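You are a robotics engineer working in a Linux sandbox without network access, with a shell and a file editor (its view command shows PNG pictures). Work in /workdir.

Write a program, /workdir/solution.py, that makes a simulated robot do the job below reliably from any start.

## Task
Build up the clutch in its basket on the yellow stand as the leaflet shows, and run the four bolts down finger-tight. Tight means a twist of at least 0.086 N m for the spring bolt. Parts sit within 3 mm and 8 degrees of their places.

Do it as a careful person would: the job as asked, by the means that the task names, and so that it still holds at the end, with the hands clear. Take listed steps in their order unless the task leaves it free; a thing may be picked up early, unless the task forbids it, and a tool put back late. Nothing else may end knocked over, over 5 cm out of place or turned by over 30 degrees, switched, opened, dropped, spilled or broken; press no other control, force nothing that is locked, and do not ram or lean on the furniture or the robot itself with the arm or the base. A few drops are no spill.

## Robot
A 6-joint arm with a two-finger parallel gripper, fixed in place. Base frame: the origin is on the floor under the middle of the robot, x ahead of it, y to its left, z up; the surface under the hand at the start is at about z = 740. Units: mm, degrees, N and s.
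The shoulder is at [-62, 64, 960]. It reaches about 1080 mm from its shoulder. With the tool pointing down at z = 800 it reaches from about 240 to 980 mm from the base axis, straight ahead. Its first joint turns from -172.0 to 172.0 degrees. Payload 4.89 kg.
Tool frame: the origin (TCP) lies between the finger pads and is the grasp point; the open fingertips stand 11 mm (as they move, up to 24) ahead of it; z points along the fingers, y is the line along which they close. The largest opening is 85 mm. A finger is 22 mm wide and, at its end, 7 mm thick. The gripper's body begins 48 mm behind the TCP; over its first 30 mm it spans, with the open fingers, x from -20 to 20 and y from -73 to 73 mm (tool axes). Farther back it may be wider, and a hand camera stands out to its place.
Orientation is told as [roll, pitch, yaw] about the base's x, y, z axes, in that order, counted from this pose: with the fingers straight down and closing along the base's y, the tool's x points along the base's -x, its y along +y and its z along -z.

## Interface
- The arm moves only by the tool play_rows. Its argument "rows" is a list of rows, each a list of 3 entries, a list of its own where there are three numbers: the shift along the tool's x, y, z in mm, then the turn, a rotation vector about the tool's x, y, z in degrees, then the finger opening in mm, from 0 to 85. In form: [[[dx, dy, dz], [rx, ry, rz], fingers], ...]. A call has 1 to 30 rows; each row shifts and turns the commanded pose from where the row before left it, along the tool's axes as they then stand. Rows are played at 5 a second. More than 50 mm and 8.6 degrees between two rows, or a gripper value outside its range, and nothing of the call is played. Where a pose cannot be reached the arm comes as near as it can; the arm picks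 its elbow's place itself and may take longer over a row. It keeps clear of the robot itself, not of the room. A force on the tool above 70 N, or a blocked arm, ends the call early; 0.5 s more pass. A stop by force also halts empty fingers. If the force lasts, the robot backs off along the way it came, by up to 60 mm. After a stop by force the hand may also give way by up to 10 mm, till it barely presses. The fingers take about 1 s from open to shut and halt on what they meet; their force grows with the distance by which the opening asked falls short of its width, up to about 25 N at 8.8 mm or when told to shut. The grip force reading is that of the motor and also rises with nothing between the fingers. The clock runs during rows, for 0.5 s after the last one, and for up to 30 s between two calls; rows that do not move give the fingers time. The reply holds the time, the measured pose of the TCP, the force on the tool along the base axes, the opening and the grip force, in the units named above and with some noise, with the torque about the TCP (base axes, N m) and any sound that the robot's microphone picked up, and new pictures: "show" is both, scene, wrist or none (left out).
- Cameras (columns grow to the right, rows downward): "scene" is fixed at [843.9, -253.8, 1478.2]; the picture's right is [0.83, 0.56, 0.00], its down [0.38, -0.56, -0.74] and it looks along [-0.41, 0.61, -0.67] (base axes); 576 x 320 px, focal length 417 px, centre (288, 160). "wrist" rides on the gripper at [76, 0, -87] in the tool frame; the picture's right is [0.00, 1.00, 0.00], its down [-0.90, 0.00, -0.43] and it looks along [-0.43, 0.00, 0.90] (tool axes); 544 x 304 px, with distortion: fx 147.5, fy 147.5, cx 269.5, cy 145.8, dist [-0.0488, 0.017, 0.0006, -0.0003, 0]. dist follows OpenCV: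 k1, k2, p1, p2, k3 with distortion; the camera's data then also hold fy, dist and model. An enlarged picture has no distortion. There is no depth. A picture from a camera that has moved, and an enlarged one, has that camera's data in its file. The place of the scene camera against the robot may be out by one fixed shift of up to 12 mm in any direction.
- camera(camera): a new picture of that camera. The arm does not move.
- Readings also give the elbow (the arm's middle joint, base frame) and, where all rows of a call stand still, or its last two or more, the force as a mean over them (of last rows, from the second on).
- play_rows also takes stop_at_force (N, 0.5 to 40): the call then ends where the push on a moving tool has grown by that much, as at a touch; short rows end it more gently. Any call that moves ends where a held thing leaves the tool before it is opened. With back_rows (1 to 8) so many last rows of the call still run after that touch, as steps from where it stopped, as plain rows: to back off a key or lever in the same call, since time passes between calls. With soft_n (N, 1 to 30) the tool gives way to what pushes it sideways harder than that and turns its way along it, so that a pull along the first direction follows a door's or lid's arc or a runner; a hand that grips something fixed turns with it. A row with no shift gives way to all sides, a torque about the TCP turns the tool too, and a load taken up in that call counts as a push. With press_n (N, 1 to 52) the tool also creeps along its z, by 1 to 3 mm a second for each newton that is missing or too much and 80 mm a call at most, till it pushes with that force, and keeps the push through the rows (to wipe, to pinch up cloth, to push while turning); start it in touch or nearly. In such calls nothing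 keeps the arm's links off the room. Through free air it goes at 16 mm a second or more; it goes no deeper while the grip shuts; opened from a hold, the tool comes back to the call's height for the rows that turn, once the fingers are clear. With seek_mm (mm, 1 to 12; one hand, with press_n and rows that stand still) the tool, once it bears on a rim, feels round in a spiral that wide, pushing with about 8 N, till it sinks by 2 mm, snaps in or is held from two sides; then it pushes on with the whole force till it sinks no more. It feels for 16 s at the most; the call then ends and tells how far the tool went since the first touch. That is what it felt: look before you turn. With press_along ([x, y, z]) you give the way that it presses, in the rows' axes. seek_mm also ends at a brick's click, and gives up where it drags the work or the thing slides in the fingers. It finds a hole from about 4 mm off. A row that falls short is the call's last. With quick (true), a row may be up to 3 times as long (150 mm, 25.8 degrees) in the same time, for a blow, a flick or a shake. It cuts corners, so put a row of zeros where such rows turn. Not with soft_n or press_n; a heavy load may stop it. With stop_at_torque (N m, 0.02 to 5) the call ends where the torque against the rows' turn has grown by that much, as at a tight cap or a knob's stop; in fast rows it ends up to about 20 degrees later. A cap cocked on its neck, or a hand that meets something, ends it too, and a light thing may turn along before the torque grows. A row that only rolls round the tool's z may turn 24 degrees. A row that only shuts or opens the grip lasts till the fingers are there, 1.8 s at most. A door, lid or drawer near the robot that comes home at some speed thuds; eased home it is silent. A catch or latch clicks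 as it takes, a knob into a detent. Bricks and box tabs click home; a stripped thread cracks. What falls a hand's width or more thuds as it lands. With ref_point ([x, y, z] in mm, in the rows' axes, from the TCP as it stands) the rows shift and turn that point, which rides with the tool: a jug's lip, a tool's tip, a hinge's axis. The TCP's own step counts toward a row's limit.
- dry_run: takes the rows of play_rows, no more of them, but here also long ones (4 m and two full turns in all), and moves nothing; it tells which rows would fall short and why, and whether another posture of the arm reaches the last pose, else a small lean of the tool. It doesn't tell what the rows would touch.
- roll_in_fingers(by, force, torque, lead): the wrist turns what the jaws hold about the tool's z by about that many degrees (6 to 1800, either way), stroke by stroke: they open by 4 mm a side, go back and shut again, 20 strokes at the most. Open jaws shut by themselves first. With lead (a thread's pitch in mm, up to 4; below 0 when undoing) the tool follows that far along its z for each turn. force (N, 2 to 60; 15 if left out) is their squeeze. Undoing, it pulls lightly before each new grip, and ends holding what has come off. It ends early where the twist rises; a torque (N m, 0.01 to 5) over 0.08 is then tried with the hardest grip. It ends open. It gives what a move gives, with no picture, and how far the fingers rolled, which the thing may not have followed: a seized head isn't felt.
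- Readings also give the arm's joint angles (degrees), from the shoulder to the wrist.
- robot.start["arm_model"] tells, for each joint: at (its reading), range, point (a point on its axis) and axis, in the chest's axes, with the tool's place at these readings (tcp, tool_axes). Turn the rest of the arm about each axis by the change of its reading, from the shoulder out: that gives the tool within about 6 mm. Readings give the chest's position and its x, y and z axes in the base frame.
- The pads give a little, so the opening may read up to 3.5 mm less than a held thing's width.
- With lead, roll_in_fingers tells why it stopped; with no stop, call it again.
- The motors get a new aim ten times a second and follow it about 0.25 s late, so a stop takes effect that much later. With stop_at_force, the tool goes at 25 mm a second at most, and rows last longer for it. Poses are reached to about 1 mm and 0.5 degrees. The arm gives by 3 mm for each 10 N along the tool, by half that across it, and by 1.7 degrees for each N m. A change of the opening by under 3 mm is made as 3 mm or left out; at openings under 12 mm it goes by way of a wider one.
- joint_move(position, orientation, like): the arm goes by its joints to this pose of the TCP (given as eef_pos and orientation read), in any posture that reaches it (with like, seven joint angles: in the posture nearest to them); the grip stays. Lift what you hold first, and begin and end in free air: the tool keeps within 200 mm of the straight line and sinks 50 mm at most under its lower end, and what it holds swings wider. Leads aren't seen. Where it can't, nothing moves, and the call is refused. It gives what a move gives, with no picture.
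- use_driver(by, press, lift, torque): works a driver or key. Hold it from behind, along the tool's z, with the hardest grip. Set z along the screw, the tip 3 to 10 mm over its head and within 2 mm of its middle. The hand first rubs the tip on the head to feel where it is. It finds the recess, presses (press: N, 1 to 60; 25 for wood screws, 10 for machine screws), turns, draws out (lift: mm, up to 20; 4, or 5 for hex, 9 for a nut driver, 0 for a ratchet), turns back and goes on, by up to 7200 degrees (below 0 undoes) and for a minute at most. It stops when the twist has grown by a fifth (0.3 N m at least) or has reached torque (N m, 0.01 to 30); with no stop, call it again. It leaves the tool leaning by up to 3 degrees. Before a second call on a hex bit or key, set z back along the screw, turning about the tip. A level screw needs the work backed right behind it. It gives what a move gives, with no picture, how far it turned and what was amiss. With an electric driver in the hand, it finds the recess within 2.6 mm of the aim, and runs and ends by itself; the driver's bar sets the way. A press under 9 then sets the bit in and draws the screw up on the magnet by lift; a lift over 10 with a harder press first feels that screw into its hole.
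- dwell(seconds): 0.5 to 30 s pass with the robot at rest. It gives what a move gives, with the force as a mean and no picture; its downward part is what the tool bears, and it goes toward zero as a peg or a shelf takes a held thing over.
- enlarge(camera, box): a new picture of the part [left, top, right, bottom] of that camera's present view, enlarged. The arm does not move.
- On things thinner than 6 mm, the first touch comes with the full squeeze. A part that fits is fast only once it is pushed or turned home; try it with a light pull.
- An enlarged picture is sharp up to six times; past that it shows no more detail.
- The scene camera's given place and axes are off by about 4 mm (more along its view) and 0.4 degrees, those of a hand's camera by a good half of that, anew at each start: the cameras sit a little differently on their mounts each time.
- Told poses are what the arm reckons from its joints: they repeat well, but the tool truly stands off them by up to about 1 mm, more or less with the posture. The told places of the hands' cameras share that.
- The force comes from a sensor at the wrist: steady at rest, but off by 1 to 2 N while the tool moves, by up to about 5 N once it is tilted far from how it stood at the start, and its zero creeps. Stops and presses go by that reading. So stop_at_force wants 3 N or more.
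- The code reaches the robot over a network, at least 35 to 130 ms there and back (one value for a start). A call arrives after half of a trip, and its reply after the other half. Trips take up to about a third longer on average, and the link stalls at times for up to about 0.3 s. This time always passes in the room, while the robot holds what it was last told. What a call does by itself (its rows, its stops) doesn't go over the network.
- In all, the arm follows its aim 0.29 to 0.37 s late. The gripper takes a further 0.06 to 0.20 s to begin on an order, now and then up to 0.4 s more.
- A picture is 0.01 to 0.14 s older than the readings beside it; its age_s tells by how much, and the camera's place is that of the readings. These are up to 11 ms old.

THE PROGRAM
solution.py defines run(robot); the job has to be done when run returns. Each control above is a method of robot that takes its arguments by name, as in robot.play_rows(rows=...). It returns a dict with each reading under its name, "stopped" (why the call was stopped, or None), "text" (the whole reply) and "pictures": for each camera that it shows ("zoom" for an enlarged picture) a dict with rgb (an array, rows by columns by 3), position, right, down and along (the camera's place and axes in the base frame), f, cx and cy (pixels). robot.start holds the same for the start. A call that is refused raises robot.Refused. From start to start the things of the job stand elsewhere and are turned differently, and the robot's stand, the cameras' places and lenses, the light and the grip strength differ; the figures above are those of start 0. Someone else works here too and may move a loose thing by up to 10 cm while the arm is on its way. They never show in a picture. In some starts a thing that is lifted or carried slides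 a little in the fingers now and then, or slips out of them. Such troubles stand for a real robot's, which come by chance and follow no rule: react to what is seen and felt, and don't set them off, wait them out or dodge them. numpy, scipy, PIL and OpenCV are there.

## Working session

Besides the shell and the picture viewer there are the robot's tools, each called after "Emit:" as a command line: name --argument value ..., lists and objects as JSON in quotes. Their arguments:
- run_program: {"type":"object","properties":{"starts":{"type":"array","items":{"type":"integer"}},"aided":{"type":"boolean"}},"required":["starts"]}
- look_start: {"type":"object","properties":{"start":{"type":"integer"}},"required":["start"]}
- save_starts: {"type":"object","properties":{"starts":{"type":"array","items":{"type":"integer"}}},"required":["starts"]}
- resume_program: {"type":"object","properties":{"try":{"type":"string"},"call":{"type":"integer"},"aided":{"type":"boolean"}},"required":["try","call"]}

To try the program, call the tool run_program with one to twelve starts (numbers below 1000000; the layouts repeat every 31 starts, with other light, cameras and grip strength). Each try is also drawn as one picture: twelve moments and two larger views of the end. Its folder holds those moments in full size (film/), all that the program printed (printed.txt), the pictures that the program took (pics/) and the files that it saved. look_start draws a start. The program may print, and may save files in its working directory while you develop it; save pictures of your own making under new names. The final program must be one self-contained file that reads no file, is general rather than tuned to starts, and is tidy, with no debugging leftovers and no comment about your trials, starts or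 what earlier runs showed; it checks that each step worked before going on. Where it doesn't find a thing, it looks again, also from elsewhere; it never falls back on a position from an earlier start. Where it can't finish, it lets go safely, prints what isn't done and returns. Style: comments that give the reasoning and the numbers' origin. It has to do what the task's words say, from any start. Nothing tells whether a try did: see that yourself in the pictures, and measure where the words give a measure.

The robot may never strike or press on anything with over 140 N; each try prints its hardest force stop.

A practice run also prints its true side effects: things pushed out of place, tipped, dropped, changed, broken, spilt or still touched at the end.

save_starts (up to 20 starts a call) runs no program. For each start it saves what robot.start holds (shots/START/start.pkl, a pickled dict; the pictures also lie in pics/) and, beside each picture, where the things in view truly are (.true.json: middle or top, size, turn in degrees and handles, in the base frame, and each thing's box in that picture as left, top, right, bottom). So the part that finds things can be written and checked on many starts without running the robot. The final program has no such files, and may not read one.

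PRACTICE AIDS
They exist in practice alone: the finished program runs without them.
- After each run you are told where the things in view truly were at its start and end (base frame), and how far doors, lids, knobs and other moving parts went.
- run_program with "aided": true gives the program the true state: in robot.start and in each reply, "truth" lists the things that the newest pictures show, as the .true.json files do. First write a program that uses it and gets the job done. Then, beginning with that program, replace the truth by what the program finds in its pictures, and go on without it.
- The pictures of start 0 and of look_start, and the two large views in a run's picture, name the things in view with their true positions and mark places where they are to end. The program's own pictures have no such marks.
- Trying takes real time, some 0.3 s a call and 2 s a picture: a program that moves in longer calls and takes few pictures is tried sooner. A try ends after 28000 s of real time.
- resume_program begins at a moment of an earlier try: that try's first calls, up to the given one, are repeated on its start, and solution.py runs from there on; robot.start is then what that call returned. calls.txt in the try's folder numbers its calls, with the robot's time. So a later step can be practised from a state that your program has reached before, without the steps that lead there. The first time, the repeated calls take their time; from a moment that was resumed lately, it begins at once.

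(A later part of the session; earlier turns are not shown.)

```bash
cd /workdir; cat src/d_job.py; cat dev/wrap.py dev/build.py dev/ld.py
```

```text
# ---------------------------------------------------------------- taking up and putting down

LEANS = (-62.0, 42.0)      # farther over, the gripper's body or the camera comes down on the bench
ROOM = 3.0                 # more room than this round the fingers is no gain
HOVER = 24.0               # from this high the camera sees past a held part to what lies under it


def lowest_finger(R, width):
    """The height of the fingers' lowest corner over the TCP, with the tool's axes at R."""
    boxes = hand_boxes(width)
    return np.minimum(boxes[:, 0] * R[2], boxes[:, 1] * R[2]).sum(1).min()


def ways_to_rest(grip):
    """[(rank, lean)]: the hand's leans at which a held small part can be set down in one of its
    rests. The last way leaves it as it lay."""
    kind, ways = grip.kind, []
    upright = np.degrees(np.arctan2(-grip.H[0, 2], -grip.H[2, 2]))
    for (rank, rest), side in product(enumerate(() if grip.rough else kind.rests), (-1, 1)):
        wanted = wrap(upright + side * rest)
        lean = float(np.clip(wanted, *LEANS))
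        if abs(lean - wanted) < 3.5:
            R = pointing(0, lean)
            if lowest_finger(R, grip.width) > (carry(grip.H, kind.body) @ R[2]).min() + 0.8:
                ways.append((rank, lean))
    return ways + [(len(kind.rests), np.degrees(np.arctan2(-grip.tool[2, 0], -grip.tool[2, 2])))]


class Hand:
    def __init__(self, bench):
        self.bench, self.arm, self.eyes = bench, bench.arm, bench.eyes
        self.held = None       # the Grip in use
        self.missed = []       # tool poses that got no hold

    def fetch(self, kind):
        """Ends holding such a part so that it can be fitted. One that lies badly is first set down
        better on a free spot; a bolt that stands on its head needs that twice."""
        bench = self.bench
        if not any(s.kind is kind for s in bench.loose):
            bench.survey()
        sighting = max((s for s in bench.loose if s.kind is kind), key=lambda s: s.score, default=None)
        if sighting is None:
            raise Trouble("no %s is in sight" % kind.name)
        for _ in range(5):
            bench.loose.remove(sighting)
            self.pick(self.choose_grip(kind, *self.inspect(sighting)))
            if self.held.for_seat:
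                return
            sighting = self.set_down()
        raise Trouble("the %s does not come to lie well" % kind.name)

    def inspect(self, sighting):
        kind, bench = sighting.kind, self.bench
        views = bench.close_views(sighting.spot, kind.window)
        T, share = kind.locate(views, sighting.spot, bench.ground)
        if share < 0.6:
            bench.doubted.append(sighting)
            raise Trouble("no %s is where one was seen" % kind.name)
        if isinstance(kind, Disc) and tilt_of(T) < 2.5:
            T = level(T[:3, 3], yaw_of(T))
        return T, views

    def choose_grip(self, kind, T, views):
        """The best hold with room for the hand. One that needs a change of grip counts much less."""
        bench, middle, options = self.bench, carry(T, kind.middle), []
        points = np.vstack([bench.neighbours(kind, T, views), bench.obstacles(
            middle, lambda s: isinstance(s.kind, Turned) and apart(s.spot, middle) < kind.window - 12)])
        for grip in kind.grips(T) + kind.rough_grips(T):
            merit = grip.merit - 0.3 * self.twist(grip.tool) - 3 * sum(
                np.linalg.norm(tool[:3, 3] - grip.tool[:3, 3]) < 6
                and np.linalg.norm(spin_of(tool[:3, :3].T @ grip.tool[:3, :3])) < 20 for tool in self.missed)
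            if not grip.for_seat:
                merit -= 4 + 5 * min(ways_to_rest(grip))[0]
            options.append((merit, grip))
        best, chosen = -np.inf, None
        for merit, grip in sorted(options, key=lambda option: -option[0]):
            if merit + ROOM <= best:
                break
            if self.arm.reaches(shifted(grip.tool, 32 * Z)):
                room = bench.clearance(grip.tool, (grip.width, grip.opening), points)
                if room > 0 and merit + min(room, ROOM) > best:
                    best, chosen = merit + min(room, ROOM), grip
        if chosen is None:
            bench.doubted.append(Sighting(kind, middle, 0.0))
            raise Trouble("there is no room to grip the %s" % kind.name)
        return chosen

    def twist(self, tool):
        """How far the wrist is turned from the middle of its range, in quarter turns."""
        return abs(wrap(bearing(tool[:3, 1]) - 90 - self.arm.azimuth(tool[:3, 3]))) / 90

    def pick(self, grip):
        """A last look from just above shows whether the part is still there, and takes out
        the error that the arm has in this posture."""
        arm, kind = self.arm, grip.kind
        up = grip.part[:3, 2] if isinstance(kind, Disc) else Z
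        self.missed.append(grip.tool)
        arm.opening = max(grip.opening, 40.0)
        self.bench.travel(shifted(grip.tool, 32 * up))
        middle = carry(grip.part, kind.middle)
        view = self.eyes.look(middle, kind.radius + 14)
        T, share = max((kind.refit([view], grip.part @ level((0, 0, 0), roll), [2, 2, 0.1, 0.3, 0.3, 0.5])
                        for roll in kind.rolls), key=lambda t: t[1])
        if share < 0.45:
            raise Trouble("the %s has moved" % kind.name)
        tool = shifted(grip.tool, carry(T, kind.middle) - middle)
        arm.opening = grip.opening
        arm.move_exactly(shifted(tool, 24 * up))
        touched = arm.feel(((tool[:3, 3] - arm.p) @ up - grip.beyond) * up)
        left = (arm.p - tool[:3, 3]) @ up
        if touched and left > 1.5:
            raise Trouble("the fingers met something on their way to the %s" % kind.name)
        grip.H = shifted(grip.H, -left * up @ tool[:3, :3])
        if not (3 if grip.rough else grip.width - 3.5) < arm.fingers(0) < grip.width + 3.5:
            raise Trouble("the fingers did not close on the %s" % kind.name)
        self.missed.pop()
        self.held, grip.width = grip, arm.width
        arm.rise(24, step=6)

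    def in_hand(self, view):
        """Takes the held part's pose from a picture, since it shifts as the fingers shut and may slide."""
        grip, arm = self.held, self.arm
        if abs(arm.width - grip.width) > 3.5:
            raise Trouble("the %s has slipped" % grip.kind.name)
        pads, fits = pose((tip_reach(grip.width) - 4) * Z), []
        for swings in ((0,), (-7, 7, -14, 14, -22, 22)):
            for turn, shift, roll in product(swings, (0, -1.5, 1.5, -3, 3, -5, 5), grip.kind.rolls):
                slid = pads @ pose(shift * X, spin(turn * Y)) @ inverse(pads) @ grip.H @ level((0, 0, 0), roll)
                T, share = grip.kind.snap([view], arm.T @ slid, [1.5, 1.5, 0.7, 1.5, 1.5, 8])
                fits.append((share - 0.01 * abs(shift) - 0.004 * abs(turn), T))
            share, T = max(fits, key=lambda t: t[0])
            if share > 0.68:
                break
        if share < 0.45:
            raise Trouble("the %s has slid in the fingers" % grip.kind.name)
        before, grip.H = grip.H, inverse(arm.T) @ T
        if angle_between(before[:3, 2], grip.H[:3, 2]) > 6:
            raise Trouble("the %s has swung in the fingers" % grip.kind.name)
        self.share = share

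    def let_go(self, by=7.0):
        """Opens just enough and rises straight up."""
        arm, self.held = self.arm, None
        arm.fingers(arm.width + by)
        arm.rise(28)

    def resting_place(self):
        """The tool pose that sets the held small part down, with room to take it up again."""
        grip, bench, options = self.held, self.bench, []
        kind = grip.kind
        rank, lean = min(ways_to_rest(grip), key=lambda way: (way[0], abs(way[1])))
        for spot in bench.free_spots(self.bench.stand[:3, 3]):
            points = bench.obstacles(spot)
            for yaw in range(0, 360, 30):
                T = pose(R=pointing(yaw, lean)) @ grip.H
                T = shifted(T, spot - [*carry(T, kind.middle)[:2], carry(T, kind.body)[:, 2].min()])
                R = pointing(bearing(T[:3, 2]), -50) if tilt_of(T) > 20 else pointing(self.arm.azimuth(spot))
                tools = [T @ inverse(grip.H), pose(spot + 14 * Z - 22 * R[:, 2], R)]
                room = min(bench.clearance(shifted(tool, up * Z), [26.0], points) for tool in tools for up in (2, 35))
                options.append((min(room, 8) - max(map(self.twist, tools)) - apart(spot, self.arm.p) / 300, tools[0]))
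        merit, tool = max(options, key=lambda option: option[0], default=(-np.inf, None))
        if merit < -6:
            raise Trouble("there is no free spot for the %s" % kind.name)
        return tool

    def set_down(self):
        """Puts a small part on a free spot and a large one back where it was."""
        arm, grip = self.arm, self.held
        kind = grip.kind
        tool = grip.part @ inverse(grip.H) if isinstance(kind, Disc) else self.resting_place()
        self.bench.travel(shifted(tool, HOVER * Z))
        if not arm.feel(-(HOVER - 3) * Z):
            arm.feel(-9 * Z, force=3.0, step=1.0)
        sighting = Sighting(kind, carry(arm.T @ grip.H, kind.middle), 2.0)
        self.bench.loose.append(sighting)
        self.let_go()
        return sighting

    def recover(self):
        """Gets the hand up and empty after a mishap."""
        arm = self.arm
        arm.play([], rest=3)
        if self.held and arm.width < 1.5:
            self.held = None
        if not self.held and arm.opening == 0:
            arm.fingers(arm.width + 7 if arm.width > 1.5 else 14)
        arm.rise(max(0.0, CRUISE - arm.p[2]), step=12)
        if self.held:
            self.set_down()

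    # ---- fitting

    def aim(self, goals, height, mark, window):
        """Brings the held part that high over one of the goals and returns the goal as a picture
        from there shows it. mark = (pose, edges) of what the part is to go on. Goals and mark
        are given in the stand's frame."""
        grip, bench = self.held, self.bench

        def hover(goal):
            return shifted(bench.stand @ goal, height * Z) @ inverse(grip.H)
        for _ in range(2):
            goal = max(goals, key=lambda goal: min(bench.clearance(hover(goal), [grip.opening], bench.leaflet), 10)
                       - self.twist(hover(goal)))
            bench.travel(hover(goal))
            view = self.eyes.look(carry(bench.stand @ goal, 0.7 * height * Z), window)
            self.in_hand(view)
            T, share = fit([view], mark[1], bench.stand @ mark[0], [1.5, 1.5, 0.01, 0.01, 0.01, 0.3], (3, 1.5, 0.6))
            if share > 0.35:
                return T @ inverse(mark[0]) @ goal
            bench.follow_stand()
        raise Trouble("the %s's place can't be made out" % grip.kind.name)

    def insert(self, goals, entry, mark, window, slack=4.0, beyond=4.0, seek=0.0):
        """Lowers the held part to a goal, whose guide it meets entry mm higher up. Where it
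        stops over slack mm short, it feels round for the guide, up to seek mm to the sides.
        Returns the part's pose in the stand's frame."""
        arm, grip = self.arm, self.held
        for _ in range(2):
            tool = self.aim(goals, entry + HOVER, mark, window) @ inverse(grip.H)
            arm.move_exactly(shifted(tool, (entry + 8) * Z))
            arm.feel((tool[2, 3] - beyond - arm.p[2]) * Z, step=3.0)
            if seek and arm.p[2] - tool[2, 3] > slack:
                arm.seek(seek)
            if arm.p[2] - tool[2, 3] <= slack and arm.width > grip.width - 3.5:
                return inverse(self.bench.stand) @ arm.T @ grip.H
            arm.rise(tool[2, 3] + entry + 8 - arm.p[2], step=5)
        raise Trouble("the %s does not go on" % grip.kind.name)


# ---------------------------------------------------------------- the job
# Poses in the clutch are given in the stand's frame.

STAND_MARK = (np.eye(4), STAND_EDGES)


def turns(T, step):
    return [T @ level((0, 0, 0), yaw) for yaw in range(0, 360, step)]


class Job:
    def __init__(self, robot):
        self.arm = Arm(robot)
        self.eyes = Eyes(self.arm)
        self.bench = Bench(self.arm, self.eyes)
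        self.hand = Hand(self.bench)
        self.hub = self.plate = self.bolt = None

    def steps(self):
        """In the leaflet's order."""
        steps = [("find the stand", self.bench.find_stand), ("find the parts", self.bench.survey),
                 ("fit the thrust washer", self.fit_washer), ("fit the hub", self.fit_hub)]
        height = FLOOR + WASHER.height + HUB.face
        for kind in (FRICTION, STEEL, FRICTION, STEEL, FRICTION):
            steps.append(("fit a " + kind.name, partial(self.fit_ring, kind, height)))
            height += kind.height
        steps += [("fit the pressure plate", partial(self.fit_plate, height)),
                  ("find the small parts", self.bench.survey)]
        steps += [("fit a spring", partial(self.fit_spring, post)) for post in range(4)]
        for post in (0, 2, 1, 3):
            steps += [("set a bolt in its post", partial(self.set_bolt, post)),
                      ("run a bolt down", partial(self.run_down, post))]
        return steps + [("fit the lifter pin", self.fit_pin)]

    def at_post(self, post, z):
        """A pose on that post's axis, z over the hub's underside, with x along the posts' circle."""
        return self.hub @ level(POSTS[post] + z * Z, bearing(POSTS[post]) + 90)

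    def look_in(self, radius, height):
        """Two views into the basket."""
        bench, views = self.bench, []
        point = carry(bench.stand, height * Z)
        for turn in (-45, 45):
            yaw = self.arm.azimuth(point) + turn
            self.arm.opening = 85.0
            bench.travel(bench.camera_at(np.append(point[:2], EYE_LEVEL + 10) - 45 * heading(yaw), yaw))
            views.append(self.eyes.look(point, radius))
        return views

    def confirm(self, kind, seat, views, within=3.0):
        """Books the part as fitted if the views show it on its seat, and returns its pose."""
        bench = self.bench
        T = bench.stand @ seat
        seen, share = max((kind.refit(views, T @ level((0, 0, 0), roll), [2, 2, 1.5, 1, 1, 6]) for roll in kind.rolls),
                          key=lambda t: t[1])
        if share < 0.4 or abs(seen[2, 3] - T[2, 3]) > within:
            raise Trouble("the %s is not seen in its place" % kind.name)
        seen = inverse(bench.stand) @ seen
        bench.fitted.append((kind, level([*seen[:2, 3], seat[2, 3]], yaw_of(seen))))
        return bench.fitted[-1][1]

    def fit_washer(self):
        self.hand.fetch(WASHER)
        # The fingertips reach the floor first, which leaves the washer up to 2 mm over it.
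        self.hand.insert(turns(pose((FLOOR + 1) * Z), 45), SHAFT_TOP - FLOOR, STAND_MARK, 100)
        self.hand.let_go()
        self.confirm(WASHER, pose(FLOOR * Z), self.look_in(35, FLOOR))

    def fit_hub(self):
        self.hand.fetch(HUB)
        seat = pose((FLOOR + WASHER.height) * Z)
< truncated lines 303-325 >
...0, seek=3)
        self.hand.let_go()
        views, stand = self.look_in(60, 60), self.bench.stand
        self.plate = self.confirm(PLATE, seat, views)
        self.hub = inverse(stand) @ fit(views, POST_EDGES, stand @ self.hub, [1, 1, 0.01, 0.01, 0.01, 2], (2, 1, 0.5))[0]

    def post_mark(self, post):
        return self.at_post(post, POST_TOP), np.vstack([arc(3.15, 0, 24), arc(4.5, 0, 24)])

    def fit_spring(self, post):
        self.hand.fetch(SPRING)
        seat = self.at_post(post, 25)
        self.hand.insert(turns(seat, 180), POST_TOP - 25, self.post_mark(post), 32, slack=6, seek=3)
        self.hand.let_go()
        self.confirm(SPRING, seat, [self.eyes.look(carry(self.bench.stand @ seat, SPRING.middle), 25)])

    def set_bolt(self, post):
        self.hand.fetch(BOLT)
        goal = self.at_post(post, POST_TOP - 6)
        self.hand.insert(turns(goal, 180), 6, self.post_mark(post), 32, slack=3, seek=3)
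        self.hand.let_go()
        self.bolt = self.confirm(BOLT, goal, [self.eyes.look(carry(self.bench.stand @ goal, BOLT.middle), 25)])

    def run_down(self, post):
        arm = self.arm
        bolt = self.bench.stand @ level([*self.at_post(post, 0)[:2, 3], self.bolt[2, 3]], yaw_of(self.bolt))
        spot = carry(bolt, (18.5 + tip_reach(12)) * Z)
        azimuth = arm.azimuth(spot)
        tool = pose(spot, pointing(azimuth + wrap(yaw_of(bolt) - 90 - azimuth, 60)))
        arm.opening = 22.0
        self.bench.travel(shifted(tool, 24 * Z))
        arm.move_exactly(shifted(tool, 14 * Z))
        arm.feel(-14 * Z)
        for _ in range(7):
            reply = arm.read(arm.robot.roll_in_fingers(by=1800, force=15, torque=0.13, lead=1.0))
            if "rose to the torque" in (reply["stopped"] or ""):
                break
        arm.aim, arm.opening = arm.T, arm.width
        arm.rise(28)

    def fit_pin(self):
        self.hand.fetch(PIN)
        # The fingers pass between the bolts' heads but not their flanges, so the pin drops its last 8 mm.
        seat = shifted(self.plate, 10 * Z)
        self.hand.insert(turns(shifted(seat, 8 * Z), 90), 4, (self.plate, BOSS_EDGES), 32, slack=2.5, beyond=0.0, seek=3)
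        self.hand.let_go(4)
        self.confirm(PIN, seat, self.look_in(25, 70))

    def attempt(self, step):
        """Tries a step until it has worked; returns the last trouble if it never does."""
        trouble = None
        for _ in range(TRIES):
            try:
                if trouble:
                    print("Trying again: %s." % trouble)
                    self.hand.recover()
                return step()
            except (Trouble, self.arm.robot.Refused) as error:
                trouble = error
        return trouble

    def run(self):
        steps = self.steps()
        while steps:
            trouble = self.attempt(steps[0][1])
            if trouble:
                print("Stopped, as %s. Not done: %s." % (trouble, ", ".join(name for name, _ in steps)))
                self.attempt(self.hand.recover)
                break
            steps.pop(0)
        self.attempt(partial(self.arm.rise, 60, 25))


TRIES = 8


def run(robot):
    Job(robot).run()


# ======== development wrapper ========
import pickle, time, base64, zlib, traceback
np.set_printoptions(suppress=True, precision=2, linewidth=200)
def show(T): return '%s y%.1f t%.1f' % (T[:3,3].round(1), yaw_of(T), tilt_of(T))
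NAMES={'hub':'clutch hub','spring':'clutch spring','bolt':'spring bolt'}
class Dbg:
    calls=0; t=0; truth=[]; views=[]; job=None; tag=''; states={}; stops=None; tp=0
def say(*a): print('[%d %.0f]' % (Dbg.calls, Dbg.t), *a, flush=True)
class Spy:
    def __init__(s, robot): s.r=robot; s.start=robot.start; s.Refused=robot.Refused
    def __getattr__(s, name):
        f=getattr(s.r, name)
        def call(**k):
            r=f(**k); Dbg.calls+=1; Dbg.t=r.get('time', Dbg.t) or Dbg.t
            t=r.get('truth')
            if t: Dbg.truth=t['things'] if isinstance(t, dict) else t
            if name in ('roll_in_fingers',): say('ROLL', r['stopped'], '|', r['eef_pos'], r['wrist_force'], r['wrist_torque'], r['gripper_width'], '|', ' / '.join(l for l in r['text'].split('\n') if not l.startswith(('time','eef','orient','wrist','grip','grasp','joint','elbow','chest','truth')))[:300])
            elif 'seek_mm' in k: say('SEEK', r['stopped'], r['eef_pos'], r['wrist_force'], '|', ' / '.join(l for l in r['text'].split('\n') if not l.startswith(('time','eef','orient','wrist','grip','grasp','joint','elbow','chest','truth','stop','mean')))[:300])
            elif r.get('stopped') and ('stop_at_force' not in k or 'left the' in r['stopped']): say('STOPPED', r['stopped'][:60], r['eef_pos'], 'of', len(k.get('rows', ())), 'since pick %.1f' % (Dbg.t-Dbg.tp))
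            if r.get('stops so far') != Dbg.stops: Dbg.stops=r.get('stops so far') or Dbg.stops; r.get('stops so far') and say('STOPS', Dbg.stops, r['stopped'])
            if name=='play_rows':
                for n in r:
                    if n.startswith('out of reach'): say('SHORT', r[n], r['eef_pos'], r['joint angles'])
            for l in r.get('text','').split('\n'):
                if l.lower().startswith(('sound','heard','micro')): say('SOUND', l[:100])
            return r
        return call
def true(kind, p):
    c=[t for t in Dbg.truth if t['name']==NAMES.get(kind.name, kind.name)]
    if not c: return ''
    t=min(c, key=lambda t: apart(t['centre'], p))
    return 'TRUE %s y%s t%s z%s' % (t['centre'], t['yaw'], t['tilt'], t['foot_top_z'])
def wrapm(cls, name, after=None, before=None):
    f=getattr(cls, name)
    def g(self, *a, **k):
        if before: before(self, *a, **k)
        r=f(self, *a, **k)
        if after: after(self, r, *a, **k)
        return r
    setattr(cls, name, g)
def keep(self, v, *a):
    Dbg.views.append(dict(call=Dbg.calls, png=cv2.imencode('.png', v.rgb)[1], f=v.f, centre=v.centre, told=v.told, hand=v.hand, opening=v.opening))
wrapm(Eyes, 'look', keep)
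wrapm(Bench, 'calibrate', lambda s, r: say('cal', show(s.stand), s.eyes.mount))
wrapm(Bench, 'survey', lambda s, r: say('survey', ' '.join('%s(%d,%d %.2f)' % (x.kind.name[:4], *x.spot[:2], x.score) for x in s.loose), 'leaflet' if len(s.leaflet) else 'NO LEAFLET'))
for c in (Disc, Turned):
    wrapm(c, 'locate', lambda s, r, v, near, g: say(' locate', s.name, near[:2].round(), '->', show(r[0]), 'mid', carry(r[0], s.height/2*Z).round(1), '%.2f' % r[1], true(s, r[0][:3,3])))
def lean_of(T): return np.degrees(np.arctan2(-T[2,0], -T[2,2]))
wrapm(Hand, 'choose_grip', lambda s, g, *a: say(' grip yaw %.0f lean %.0f w%.1f seat %s merit %.1f H' % (bearing(g.tool[:3,1])-90, lean_of(g.tool), g.width, g.for_seat, g.merit), g.H[:3,3].round(1), 'askew %.0f' % angle_between(g.H[:3,2], -Z)))
wrapm(Hand, 'pick', lambda s, r, g: (setattr(Dbg, 'tp', Dbg.t), say(' picked w%.1f' % s.arm.width)))
wrapm(Hand, 'set_down', lambda s, r: say(' set down', r.spot.round(1), 'lean %.0f' % lean_of(s.arm.T)))
def _b(s, v): Dbg.H=s.held.H.copy()
wrapm(Hand, 'in_hand', lambda s, r, v: say('  in hand moved', (s.held.H[:3,3]-Dbg.H[:3,3]).round(2), spin_of(s.held.H[:3,:3]@Dbg.H[:3,:3].T).round(1), 'share %.2f' % s.share, 'at', carry(s.arm.T@s.held.H, s.held.kind.height/2*Z).round(1), true(s.held.kind, s.arm.p)), _b)
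wrapm(Hand, 'aim', lambda s, r, goals, *a: say('  aim off', (r[:3,3]-(s.bench.stand@goals[0])[:3,3]).round(2), 'share %.2f' % Dbg.fshare))
wrapm(Hand, 'insert', lambda s, r, goals, *a, **k: say(' inserted', show(r), 'left %.1f' % (r[2,3]-goals[0][2,3])))
wrapm(Arm, 'feel', lambda s, r, by, **k: say('   feel', r, 'went %.1f of %.1f' % (np.linalg.norm(s.p-Dbg.p0), np.linalg.norm(by)), s.force) if r else None, lambda s, *a, **k: setattr(Dbg, 'p0', s.p))
wrapm(Bench, 'follow_stand', lambda s, r: say(' FOLLOWED stand', show(s.stand)))
TRIES=5
wrapm(Job, 'confirm', lambda s, r, kind, T, *a: say(' confirmed', kind.name, Dbg.last[2], '%.2f' % Dbg.share, true(kind, (s.bench.stand@T)[:3,3])))
def _r(s, r, views, T, *a): Dbg.share=r[1]; Dbg.last=(s.name, show(T), show(r[0]), round(r[1], 2))
for c in (Disc, Turned): wrapm(c, 'refit', _r)
_fit=fit
def fit(*a, **k):
    r=_fit(*a, **k); Dbg.fshare=r[1]; return r
def _t(s, *a): Exception.__init__(s, *a); say('TROUBLE', *a, '| last refit', getattr(Dbg, 'last', ''))
Trouble.__init__=_t
class Pk(pickle.Pickler):
    def persistent_id(s, o):
        if isinstance(o, (Disc, Turned)): return o.name
        if isinstance(o, Spy): return 'robot'
        if isinstance(o, (Job, Arm, Eyes, Bench, Hand, Sighting, Grip)): return None
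def dump_state(job):
    def plain(o): return {k: v for k, v in o.__dict__.items() if not isinstance(v, (Arm, Eyes, Bench, Hand, Spy)) and k != 'reply'}
    b=plain(job.bench)
    for k in ('loose', 'doubted'): b[k]=[(x.kind.name, x.spot.copy(), x.score) for x in b[k]]
    b['fitted']=[(k.name, T) for k, T in b['fitted']]; b['fixed']=np.float32(b['fixed'])
    return pickle.dumps(dict(job=plain(job), arm=plain(job.arm), eyes=plain(job.eyes), bench=b, hand=plain(job.hand), calls=Dbg.calls))
def load_state(blob, robot):
    d=pickle.loads(blob); K={k.name: k for k in KINDS}
    job, arm, eyes, bench, hand=[c.__new__(c) for c in (Job, Arm, Eyes, Bench, Hand)]
    for o, k in ((job,'job'), (arm,'arm'), (eyes,'eyes'), (bench,'bench'), (hand,'hand')): o.__dict__.update(d[k])
    for k in ('loose', 'doubted'): setattr(bench, k, [Sighting(K[n], s, c) for n, s, c in getattr(bench, k)])
    bench.fitted=[(K[n], T) for n, T in bench.fitted]; bench.fixed=np.float64(bench.fixed)
    arm.robot=robot; eyes.arm=arm; bench.arm=hand.arm=job.arm=arm; bench.eyes=hand.eyes=job.eyes=eyes; hand.bench=job.bench=bench; job.hand=hand
    Dbg.calls=d['calls']
    return job
def run(robot):
    robot=Spy(robot)
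    job=load_state(zlib.decompress(base64.b64decode(RESUME[1])), robot) if RESUME else Job(robot)
    first=RESUME[0] if RESUME else 0
    _steps=job.steps
    def steps():
        out=[]
        for i, (name, f) in enumerate(_steps()):
            def g(i=i, name=name, f=f):
                if i not in Dbg.states:
                    Dbg.states[i]=dump_state(job); say('== STEP', i, name, 'cpu %.0f' % time.process_time())
                return f()
            if first <= i < LAST: out.append((name, g))
        return out
    Job.steps=lambda s: steps()
    try: job.run()
    except Exception: traceback.print_exc(file=__import__('sys').stdout)
    say('END'); pickle.dump(dict(views=Dbg.views, states=Dbg.states), open('log.pkl', 'wb'))
#!/usr/bin/env python3
# build.py [final] | [last=N] [resume=run:step] [extra=file]
import sys,glob,pickle,base64,zlib
a=dict(x.split('=') if '=' in x else (x,1) for x in sys.argv[1:])
s=''.join(open(f).read() for f in sorted(glob.glob('/workdir/src/*.py')))
if 'final' not in a:
    s+=open('/workdir/dev/wrap.py').read(); R=None
    if 'resume' in a:
        run,step=a['resume'].split(':'); d=sorted(glob.glob('/workdir/runs/%s*'%run))[-1]
        b=pickle.load(open(d+'/log.pkl','rb'))['states'][int(step)]
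        R=(int(step),base64.b64encode(zlib.compress(b)).decode()); print(d,'call',pickle.loads(b)['calls'])
    s+='LAST=%s\nRESUME=%r\n'%(a.get('last',99),R)
    if 'extra' in a: s+=open(a['extra']).read()
open('/workdir/solution.py','w').write(s); compile(s,'s','exec'); print(len(s))
import glob,pickle,os
exec(''.join(open(f).read() for f in sorted(glob.glob('/workdir/src/*.py'))))
np.set_printoptions(suppress=True,precision=2,linewidth=160)
def rundir(run): return sorted(glob.glob('/workdir/runs/%s*'%run))[-1]
def show(T): return '%s yaw %.2f tilt %.2f'%(T[:3,3].round(2),yaw_of(T),tilt_of(T))
def draw(v,E,s=1,col=(0,255,0),im=None):
    if im is None: im=cv2.resize(v.rgb[:,:,::-1],None,fx=s,fy=s,interpolation=cv2.INTER_CUBIC)
    if len(E):
        for (u,w),ok in zip(v.project(E[:,:3]),v.sees(E[:,:3])):
            if abs(u)<5e3 and abs(w)<5e3: cv2.circle(im,(int((u+.5)*s),int((w+.5)*s)),1 if s>1 else 0,col if ok else (255,0,255),-1)
    return im
def grid(ims,cols,path='/tmp/a.png'):
    H=max(i.shape[0] for i in ims); W=max(i.shape[1] for i in ims); rows=(len(ims)+cols-1)//cols
    o=np.zeros((rows*H,cols*W,3),np.uint8)
    for k,i in enumerate(ims): o[k//cols*H:k//cols*H+i.shape[0],k%cols*W:k%cols*W+i.shape[1]]=i if i.ndim==3 else i[...,None]
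    cv2.imwrite(path,o)
def label(im,t): cv2.putText(im,str(t),(3,14),0,0.5,(0,255,255),1); return im
def data(name):
    return pickle.load(open('/workdir/runs/%s/log.pkl'%name,'rb'))
def view_of(e,mount=np.zeros(6),white=np.ones(3)): return View(e["pic"],mount,white,e["hand"],e["opening"])
SETS=['008_start%d'%s for s in (3,4,8,9,10,13)]
def truth_pose(t):
    return level([t['centre'][0],t['centre'][1],t['foot_top_z'][0]],t['yaw'])
def offline_cal(d):
    b=[t for t in d['known'] if t['name']=='clutch basket'][0]
    views=[view_of(e) for e in d['log'] if e['name'][:3]=='cal']; E=np.vstack([STAND_EDGES,SHAFT_EDGES])
    x=np.r_[np.zeros(6),b['centre'][:2],740,b['yaw']]
    for reach in (14,8,5,3,2,2):
        M=[]
        for v in views:
            v.mend(x[:6]); W=placed(level(x[6:9],x[9]),E); s=v.sees(W[:,:3]); t,n,f=find_edges(v,W[s],reach); M.append((v,E[s][f,:3],t[f],n[f]))
        def res(x):
            o=[x[:3]/3,x[3:6]/.3]
            for v,P,t,n in M: v.mend(x[:6]); o.append(((v.project(carry(level(x[6:9],x[9]),P))-t)*n).sum(1))
            return np.concatenate(o)
        r=least_squares(res,x,loss='cauchy',f_scale=max(.4,reach/6)); x=r.x
    v=views[0]; v.mend(x[:6]); B=level(x[6:9],x[9])
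    white=np.median(v.sample(v.smooth,v.project(carry(B,arc(30,26)[:,:3]))[None])[0],0)
    return x[:6],B,white
def logged(run):
    return pickle.load(open(rundir(run)+'/log.pkl','rb'))
def state_of(L,step):
    return pickle.loads(L['states'][step])
def view_at(L,call,mount=np.zeros(6),white=np.ones(3)):
    e=[e for e in L['views'] if e['call']<=call][-1]; told=e['told']
    return View(dict(rgb=cv2.imdecode(e['png'],1),f=e['f'],cx=e['centre'][0],cy=e['centre'][1],position=told[:3,3],right=told[:3,0],down=told[:3,1],along=told[:3,2]),mount,white,e['hand'],e['opening'])
def views_of(L,lo,hi):
    s=state_of(L,max(L['states']))['eyes']
    return [view_at(L,e['call'],s['mount'],s['white']) for e in L['views'] if lo<=e['call']<=hi]
def load(L,step):
    d=pickle.loads(L['states'][step]); K={k.name: k for k in KINDS}
    job, arm, eyes, bench, hand=[c.__new__(c) for c in (Job, Arm, Eyes, Bench, Hand)]
    for o, k in ((job,'job'), (arm,'arm'), (eyes,'eyes'), (bench,'bench'), (hand,'hand')): o.__dict__.update(d[k])
    for k in ('loose', 'doubted'): setattr(bench, k, [Sighting(K[n], s, c) for n, s, c in getattr(bench, k)])
    bench.fitted=[(K[n], T) for n, T in bench.fitted]; bench.fixed=np.float64(bench.fixed)
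    eyes.arm=arm; bench.arm=hand.arm=job.arm=arm; bench.eyes=hand.eyes=job.eyes=eyes; hand.bench=job.bench=bench; job.hand=hand
    return job
def bgr(v,s=1): return cv2.resize(v.rgb[:,:,::-1],None,fx=s,fy=s,interpolation=cv2.INTER_CUBIC)
```

```bash
cd /workdir; sed -n 296,330p src/d_job.py; for s in 4 5 6 7 8 9 10 11 12 13 14 15; do echo "--- $s"; grep -hE "TROUBLE|STOPPED|SEEK|SOUND|STOPS|SHORT|FOLLOWED|END" runs/017_start$s/printed.txt | cut -c1-150; done
```

```text
        self.hand.insert(turns(pose((FLOOR + 1) * Z), 45), SHAFT_TOP - FLOOR, STAND_MARK, 100)
        self.hand.let_go()
        self.confirm(WASHER, pose(FLOOR * Z), self.look_in(35, FLOOR))

    def fit_hub(self):
        self.hand.fetch(HUB)
        seat = pose((FLOOR + WASHER.height) * Z)
        T = self.hand.insert(turns(seat, 90), RIM - seat[2, 3], STAND_MARK, 100, seek=3)
        self.hand.let_go(9)
        self.hub = self.confirm(HUB, level(seat[:3, 3], yaw_of(T)), self.look_in(60, 55))

    def fit_ring(self, kind, height):
        """The fingers don't fit between hub and basket with a ring in them, so it is let go just over
        them, in line with the basket's slots (friction) or the hub's ribs (steel), and slides home.
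        The inner finger has to be between two posts."""
        hand = self.hand
        hand.fetch(kind)
        H = hand.held.H
        guide, top = (np.eye(4), self.hub[2, 3] + DRUM_TOP) if kind is FRICTION else (self.hub, RIM)
        below = max(0.0, inverse(H)[2, 3] * -1 - lowest_finger(H[:3, :3].T, hand.held.width))
        turn = 45 * round(bearing(H[1, :3]) / 45)
        goal = level([*guide[:2, 3], top + 0.7 + below], yaw_of(guide) - turn)
        hand.insert(turns(goal, 90), 4, STAND_MARK, 100, slack=2.5, beyond=0.0)
        hand.let_go(6)
        self.confirm(kind, level([*guide[:2, 3], height], yaw_of(guide)), self.look_in(62, height))

    def fit_plate(self, height):
        self.hand.fetch(PLATE)
        seat = level([*self.hub[:2, 3], height], yaw_of(self.hub))
        self.hand.insert(turns(seat, 90), self.hub[2, 3] + POST_TOP - height, STAND_MARK, 100, seek=3)
        self.hand.let_go()
        views, stand = self.look_in(60, 60), self.bench.stand
        self.plate = self.confirm(PLATE, seat, views)
        self.hub = inverse(stand) @ fit(views, POST_EDGES, stand @ self.hub, [1, 1, 0.01, 0.01, 0.01, 2], (2, 1, 0.5))[0]

--- 4
[208 430] TROUBLE the pressure plate has moved | last refit ('pressure plate', '[722.3 148.1 749.1] y44.9 t0.0', '[722.7 148.7 749.1] y44.8 t0.0', np.
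[301 623] SEEK stopped in row 2: it sank and bears again, or is held from two sides; the commanded pose is now the measured one [593.3, 319.1, 830.2] 
[363 757] SEEK stopped in row 2: it sank and bears again, or is held from two sides; the commanded pose is now the measured one [585.1, 264.2, 829.2] 
[485 1183] SEEK stopped in row 2: it sank and bears again, or is held from two sides; the commanded pose is now the measured one [556.9, 296.2, 851.0]
[527 1424] TROUBLE the bolt has swung in the fingers | last refit ('bolt', '[710.5 100.7 750.3] y134.0 t62.0', '[710.2 100.5 750.4] y134.1 t62.1', np.
[548 1473] TROUBLE the bolt has swung in the fingers | last refit ('bolt', '[357.4 342.3 750.8] y166.9 t61.9', '[357.4 342.2 750.8] y166.9 t62.0', np.
[655 2014] TROUBLE no lifter pin is where one was seen | last refit ('lifter pin', '[902.1  65.7 758.8] y0.0 t135.0', '[903.   65.7 757.1] y16.6 t131.
[693 2084] END
--- 5
[291 600] SEEK stopped in row 2: it sank and bears again, or is held from two sides; the commanded pose is now the measured one [399.2, 421.8, 830.9] 
[311 646] SEEK stopped in row 2: it sank and bears again, or is held from two sides; the commanded pose is now the measured one [392.6, 383.7, 830.4] 
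[462 1393] TROUBLE no bolt is where one was seen | last refit ('bolt', '[831.3 177.  761.6] y40.0 t135.0', '[831.  175.7 761.2] y44.8 t135.0', np.floa
[482 1430] TROUBLE no bolt is where one was seen | last refit ('bolt', '[-142.8  599.8  740.1] y40.0 t15.0', '[-141.5  599.7  741.3] y35.2 t10.2', np.
[503 1471] TROUBLE no bolt is where one was seen | last refit ('bolt', '[-17.2 500.  740.1] y40.0 t60.0', '[-15.8 499.8 739.1] y35.9 t56.6', np.float6
[523 1505] TROUBLE no bolt is where one was seen | last refit ('bolt', '[838.4 166.3 763.1] y40.0 t135.0', '[836.1 167.1 762.9] y30.8 t140.1', np.floa
[611 1835] END
--- 6
[221 452] SEEK stopped in row 2: it sank and bears again, or is held from two sides; the commanded pose is now the measured one [409.0, 364.2, 819.4] 
[275 564] SEEK stopped in row 2: it sank and bears again, or is held from two sides; the commanded pose is now the measured one [388.4, 383.1, 830.3] 
[295 610] SEEK stopped in row 2: it sank and bears again, or is held from two sides; the commanded pose is now the measured one [388.6, 344.4, 829.2] 
[306 627] TROUBLE the spring has moved | last refit ('spring', '[448.5 479.1 740.4] y135.0 t0.1', '[448.5 479.1 740.4] y135.0 t0.1', np.float64(0.0))
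[326 676] SEEK stopped in row 2: it sank and bears again, or is held from two sides; the commanded pose is now the measured one [427.8, 342.1, 830.1] 
[397 816] STOPPED stopped in row 6: the held thing left the tool; the commande [582.9, 403.6, 880.7] of 30 since pick 1.6
[397 816] TROUBLE the part slipped out of the fingers | last refit ('bolt', '[601.4 373.1 750.9] y-109.3 t61.5', '[601.1 373.1 750.9] y-109.3 t61.5', 
[430 882] STOPPED stopped in row 8: the held thing left the tool; the commande [612.4, 394.8, 800.6] of 8 since pick 36.1
[430 882] TROUBLE the part slipped out of the fingers | last refit ('bolt', '[586.1 375.9 763.6] y165.6 t110.0', '[586.2 375.9 763.6] y165.4 t110.0', 
[487 1164] TROUBLE no bolt is where one was seen | last refit ('bolt', '[-139.4  611.3  766.1] y40.0 t135.0', '[-135.9  610.4  768.3] y0.2 t138.4', np
[509 1208] TROUBLE no bolt is where one was seen | last refit ('bolt', '[-25.7 489.1 740.4] y40.0 t45.0', '[-25.8 489.8 740. ] y45.8 t44.1', np.float6
[659 1833] TROUBLE no bolt is where one was seen | last refit ('bolt', '[-38.8 480.3 739.9] y40.0 t30.0', '[-37.7 477.9 741.9] y31.1 t39.1', np.float6
[747 2147] END
--- 7
[100 208] TROUBLE the friction plate is not seen in its place | last refit ('friction plate', '[363.1 443.7 771.9] y-6.3 t0.0', '[363.1 443.7 771.9] y
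[128 257] TROUBLE the friction plate does not go on | last refit ('friction plate', '[362.2 439.6 819.4] y-6.2 t0.4', '[362.8 439.9 819.3] y-6.1 t0.2'
[160 319] TROUBLE the friction plate does not go on | last refit ('friction plate', '[357.9 444.3 820.7] y-51.1 t0.1', '[358.4 444.2 820.4] y-50.7 t0.
[192 381] TROUBLE the friction plate does not go on | last refit ('friction plate', '[361.8 439.1 819.2] y38.6 t0.4', '[362.  439.  819.2] y39.1 t0.5'
[224 443] TROUBLE the friction plate does not go on | last refit ('friction plate', '[362.1 439.  818.4] y38.5 t0.3', '[362.5 439.3 818.4] y38.6 t0.2'
[232 462] END
--- 8
[71 163] SEEK stopped in row 2: it sank and bears again, or is held from two sides; the commanded pose is now the measured one [46.3, 632.3, 816.9] [-
[135 288] STOPPED stopped in row 8: the held thing left the tool; the commande [-179.4, 280.2, 802.7] of 8 since pick 45.3
[135 288] TROUBLE the part slipped out of the fingers | last refit ('friction plate', '[-138.8  310.7  756.7] y36.8 t0.0', '[-138.9  310.8  756.7] y36
[316 657] SEEK stopped in row 2: it sank and bears again, or is held from two sides; the commanded pose is now the measured one [48.1, 605.3, 830.2] [
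[397 830] SEEK stopped in row 2: it sank and bears again, or is held from two sides; the commanded pose is now the measured one [44.7, 655.3, 850.5] [
[577 1791] END
--- 9
[628 1932] END
--- 10
[60 130] TROUBLE no hub is where one was seen | last refit ('hub', '[238.7 345.6 741.4] y61.0 t0.8', '[238.5 345.6 741.7] y61.1 t1.0', np.float64(0.4)
[80 173] TROUBLE no hub is where one was seen | last refit ('hub', '[238.4 346.  741.9] y44.3 t0.4', '[238.3 346.  742.3] y43.8 t0.7', np.float64(0.37
[100 218] TROUBLE no hub is where one was seen | last refit ('hub', '[ 95.1 244.4 738.3] y45.4 t5.5', '[ 95.2 244.4 738. ] y45.1 t5.5', np.float64(0.0
[120 262] TROUBLE no hub is where one was seen | last refit ('hub', '[207.6 170.5 743.6] y82.0 t1.7', '[207.5 170.4 743.5] y82.7 t1.9', np.float64(0.1
[141 310] TROUBLE no hub is where one was seen | last refit ('hub', '[-50.5 241.8 743. ] y29.7 t3.3', '[-50.5 241.8 743.3] y29.9 t4.2', np.float64(0.1
[144 317] END
--- 11
[270 575] SEEK None [434.5, 485.3, 830.1] [-4.8, 2.7, 7.1] | the tool went since the first touch: [1.8, -0.8, -1.6]
[319 673] TROUBLE no spring is where one was seen | last refit ('spring', '[507.  498.7 767.4] y0.0 t150.0', '[507.  498.7 767.4] y0.0 t150.0', np.flo
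[494 1197] TROUBLE the bolt has swung in the fingers | last refit ('bolt', '[587.1 495.7 750.3] y95.4 t61.1', '[587.  495.8 750.3] y95.5 t61.2', np.fl
[518 1266] SEEK stopped in row 2: it sank and bears again, or is held from two sides; the commanded pose is now the measured one [398.2, 437.9, 851.4]
[566 1512] SEEK stopped in row 2: it sank and bears again, or is held from two sides; the commanded pose is now the measured one [389.9, 484.0, 849.1]
[590 1712] STOPPED stopped in row 8: the held thing left the tool; the commande [728.0, 278.9, 880.3] of 30 since pick 3.5
[590 1712] SOUND heard: thud
[590 1712] TROUBLE the part slipped out of the fingers | last refit ('bolt', '[727.2 237.1 753.9] y-155.6 t108.5', '[726.8 237.  753.9] y-155.8 t108.5
[591 1713] SOUND heard: thud, thud
[605 1734] TROUBLE no bolt is in sight | last refit ('bolt', '[727.2 237.1 753.9] y-155.6 t108.5', '[726.8 237.  753.9] y-155.8 t108.5', np.float64(0.
[626 1774] TROUBLE no bolt is where one was seen | last refit ('bolt', '[-90.4 560.5 744.6] y40.0 t60.0', '[-89.6 559.  745.4] y29.0 t62.0', np.float6
[646 1810] TROUBLE no bolt is where one was seen | last refit ('bolt', '[341.9 402.2 766.1] y40.0 t135.0', '[341.6 403.6 766. ] y35.9 t137.7', np.floa
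[667 1849] TROUBLE no bolt is where one was seen | last refit ('bolt', '[-145.7  703.1  744.4] y40.0 t30.0', '[-144.3  702.9  744.3] y34.2 t23.5', np.
[670 1856] END
--- 12
[75 175] SEEK stopped in row 2: it sank and bears again, or is held from two sides; the commanded pose is now the measured one [57.6, 602.0, 817.2] [-
[275 589] SEEK stopped in row 2: it sank and bears again, or is held from two sides; the commanded pose is now the measured one [50.4, 625.9, 830.7] [
[367 783] TROUBLE the spring has moved | last refit ('spring', '[392.6 746.1 749.5] y-139.9 t91.6', '[392.6 746.1 749.5] y-139.9 t91.6', np.float64(0.
[439 944] SEEK stopped in row 2: it sank and bears again, or is held from two sides; the commanded pose is now the measured one [51.7, 626.5, 850.4] [
[463 1138] TROUBLE the bolt has swung in the fingers | last refit ('bolt', '[205.6 731.  751.1] y-155.0 t0.5', '[205.5 731.  751.1] y-155.1 t0.5', np.
[514 1398] TROUBLE the bolt has swung in the fingers | last refit ('bolt', '[276.5 666.4 750.8] y-170.0 t0.6', '[276.6 666.5 750.8] y-169.9 t0.6', np.
[585 1714] SEEK stopped in row 2: it sank and bears again, or is held from two sides; the commanded pose is now the measured one [78.7, 606.4, 850.7] 
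[621 1942] END
--- 13
[71 167] SEEK stopped in row 2: it sank and bears again, or is held from two sides; the commanded pose is now the measured one [-9.7, 679.2, 816.1] [-
[123 272] TROUBLE the steel plate is not seen in its place | last refit ('steel plate', '[ -9.8 679.3 774.3] y41.3 t0.0', '[ -9.4 680.  774. ] y41.5 t
[150 326] TROUBLE the steel plate is not seen in its place | last refit ('steel plate', '[ -9.8 679.3 774.3] y41.3 t0.0', '[ -9.9 679.1 777.6] y40.6 t
[164 346] TROUBLE no steel plate is in sight | last refit ('steel plate', '[ -9.8 679.3 774.3] y41.3 t0.0', '[ -9.9 679.1 777.6] y40.6 t0.3', np.float
[178 373] TROUBLE no steel plate is in sight | last refit ('steel plate', '[ -9.8 679.3 774.3] y41.3 t0.0', '[ -9.9 679.1 777.6] y40.6 t0.3', np.float
[192 402] TROUBLE no steel plate is in sight | last refit ('steel plate', '[ -9.8 679.3 774.3] y41.3 t0.0', '[ -9.9 679.1 777.6] y40.6 t0.3', np.float
[195 417] END
--- 14
[311 609] SEEK stopped in row 2: it sank and bears again, or is held from two sides; the commanded pose is now the measured one [401.5, 351.5, 831.0] 
[481 1370] TROUBLE the fingers met something on their way to the bolt | last refit ('bolt', '[645.1 157.8 753.9] y152.5 t109.8', '[645.2 157.9 753.9] 
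[530 1463] STOPPED stopped in row 8: the held thing left the tool; the commande [607.5, 391.6, 879.3] of 25 since pick 2.1
[530 1463] SOUND heard: thud
[530 1463] TROUBLE the part slipped out of the fingers | last refit ('bolt', '[583.8 376.4 750.7] y158.2 t61.1', '[583.9 376.4 750.7] y158.1 t61.2', n
[551 1498] TROUBLE no bolt is where one was seen | last refit ('bolt', '[-10.7 510.1 740.1] y40.0 t60.0', '[ -9.4 509.4 740.1] y37.8 t60.5', np.float6
[573 1536] TROUBLE the bolt has moved | last refit ('bolt', '[640.5 432.9 763.5] y177.5 t111.3', '[640.4 433.2 763.5] y177.5 t111.3', np.float64(0.0))
[656 1843] END
--- 15
[74 166] SEEK stopped in row 2: it sank and bears again, or is held from two sides; the commanded pose is now the measured one [378.2, 411.5, 817.5] [
[142 294] STOPPED stopped in row 7: the held thing left the tool; the commande [-29.5, 341.2, 879.2] of 28 since pick 2.0
[142 294] TROUBLE the part slipped out of the fingers | last refit ('friction plate', '[ 23.2 307.5 756.4] y3.3 t0.0', '[ 23.1 307.7 756.4] y3.2 t0.1'
[285 583] SEEK stopped in row 2: it sank and bears again, or is held from two sides; the commanded pose is now the measured one [360.0, 429.2, 831.0] 
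[347 708] SEEK stopped in row 2: it sank and bears again, or is held from two sides; the commanded pose is now the measured one [397.4, 433.5, 831.2] 
[416 1007] SEEK stopped in row 2: it sank and bears again, or is held from two sides; the commanded pose is now the measured one [397.0, 395.3, 848.9]
[463 1248] TROUBLE the bolt has swung in the fingers | last refit ('bolt', '[539.  422.8 750.5] y-172.6 t61.3', '[538.8 422.8 750.5] y-172.7 t61.4', n
[536 1553] TROUBLE the bolt has swung in the fingers | last refit ('bolt', '[540.  442.4 750.3] y68.3 t60.8', '[540.  442.1 750.3] y68.5 t60.9', np.fl
[596 1822] END
```

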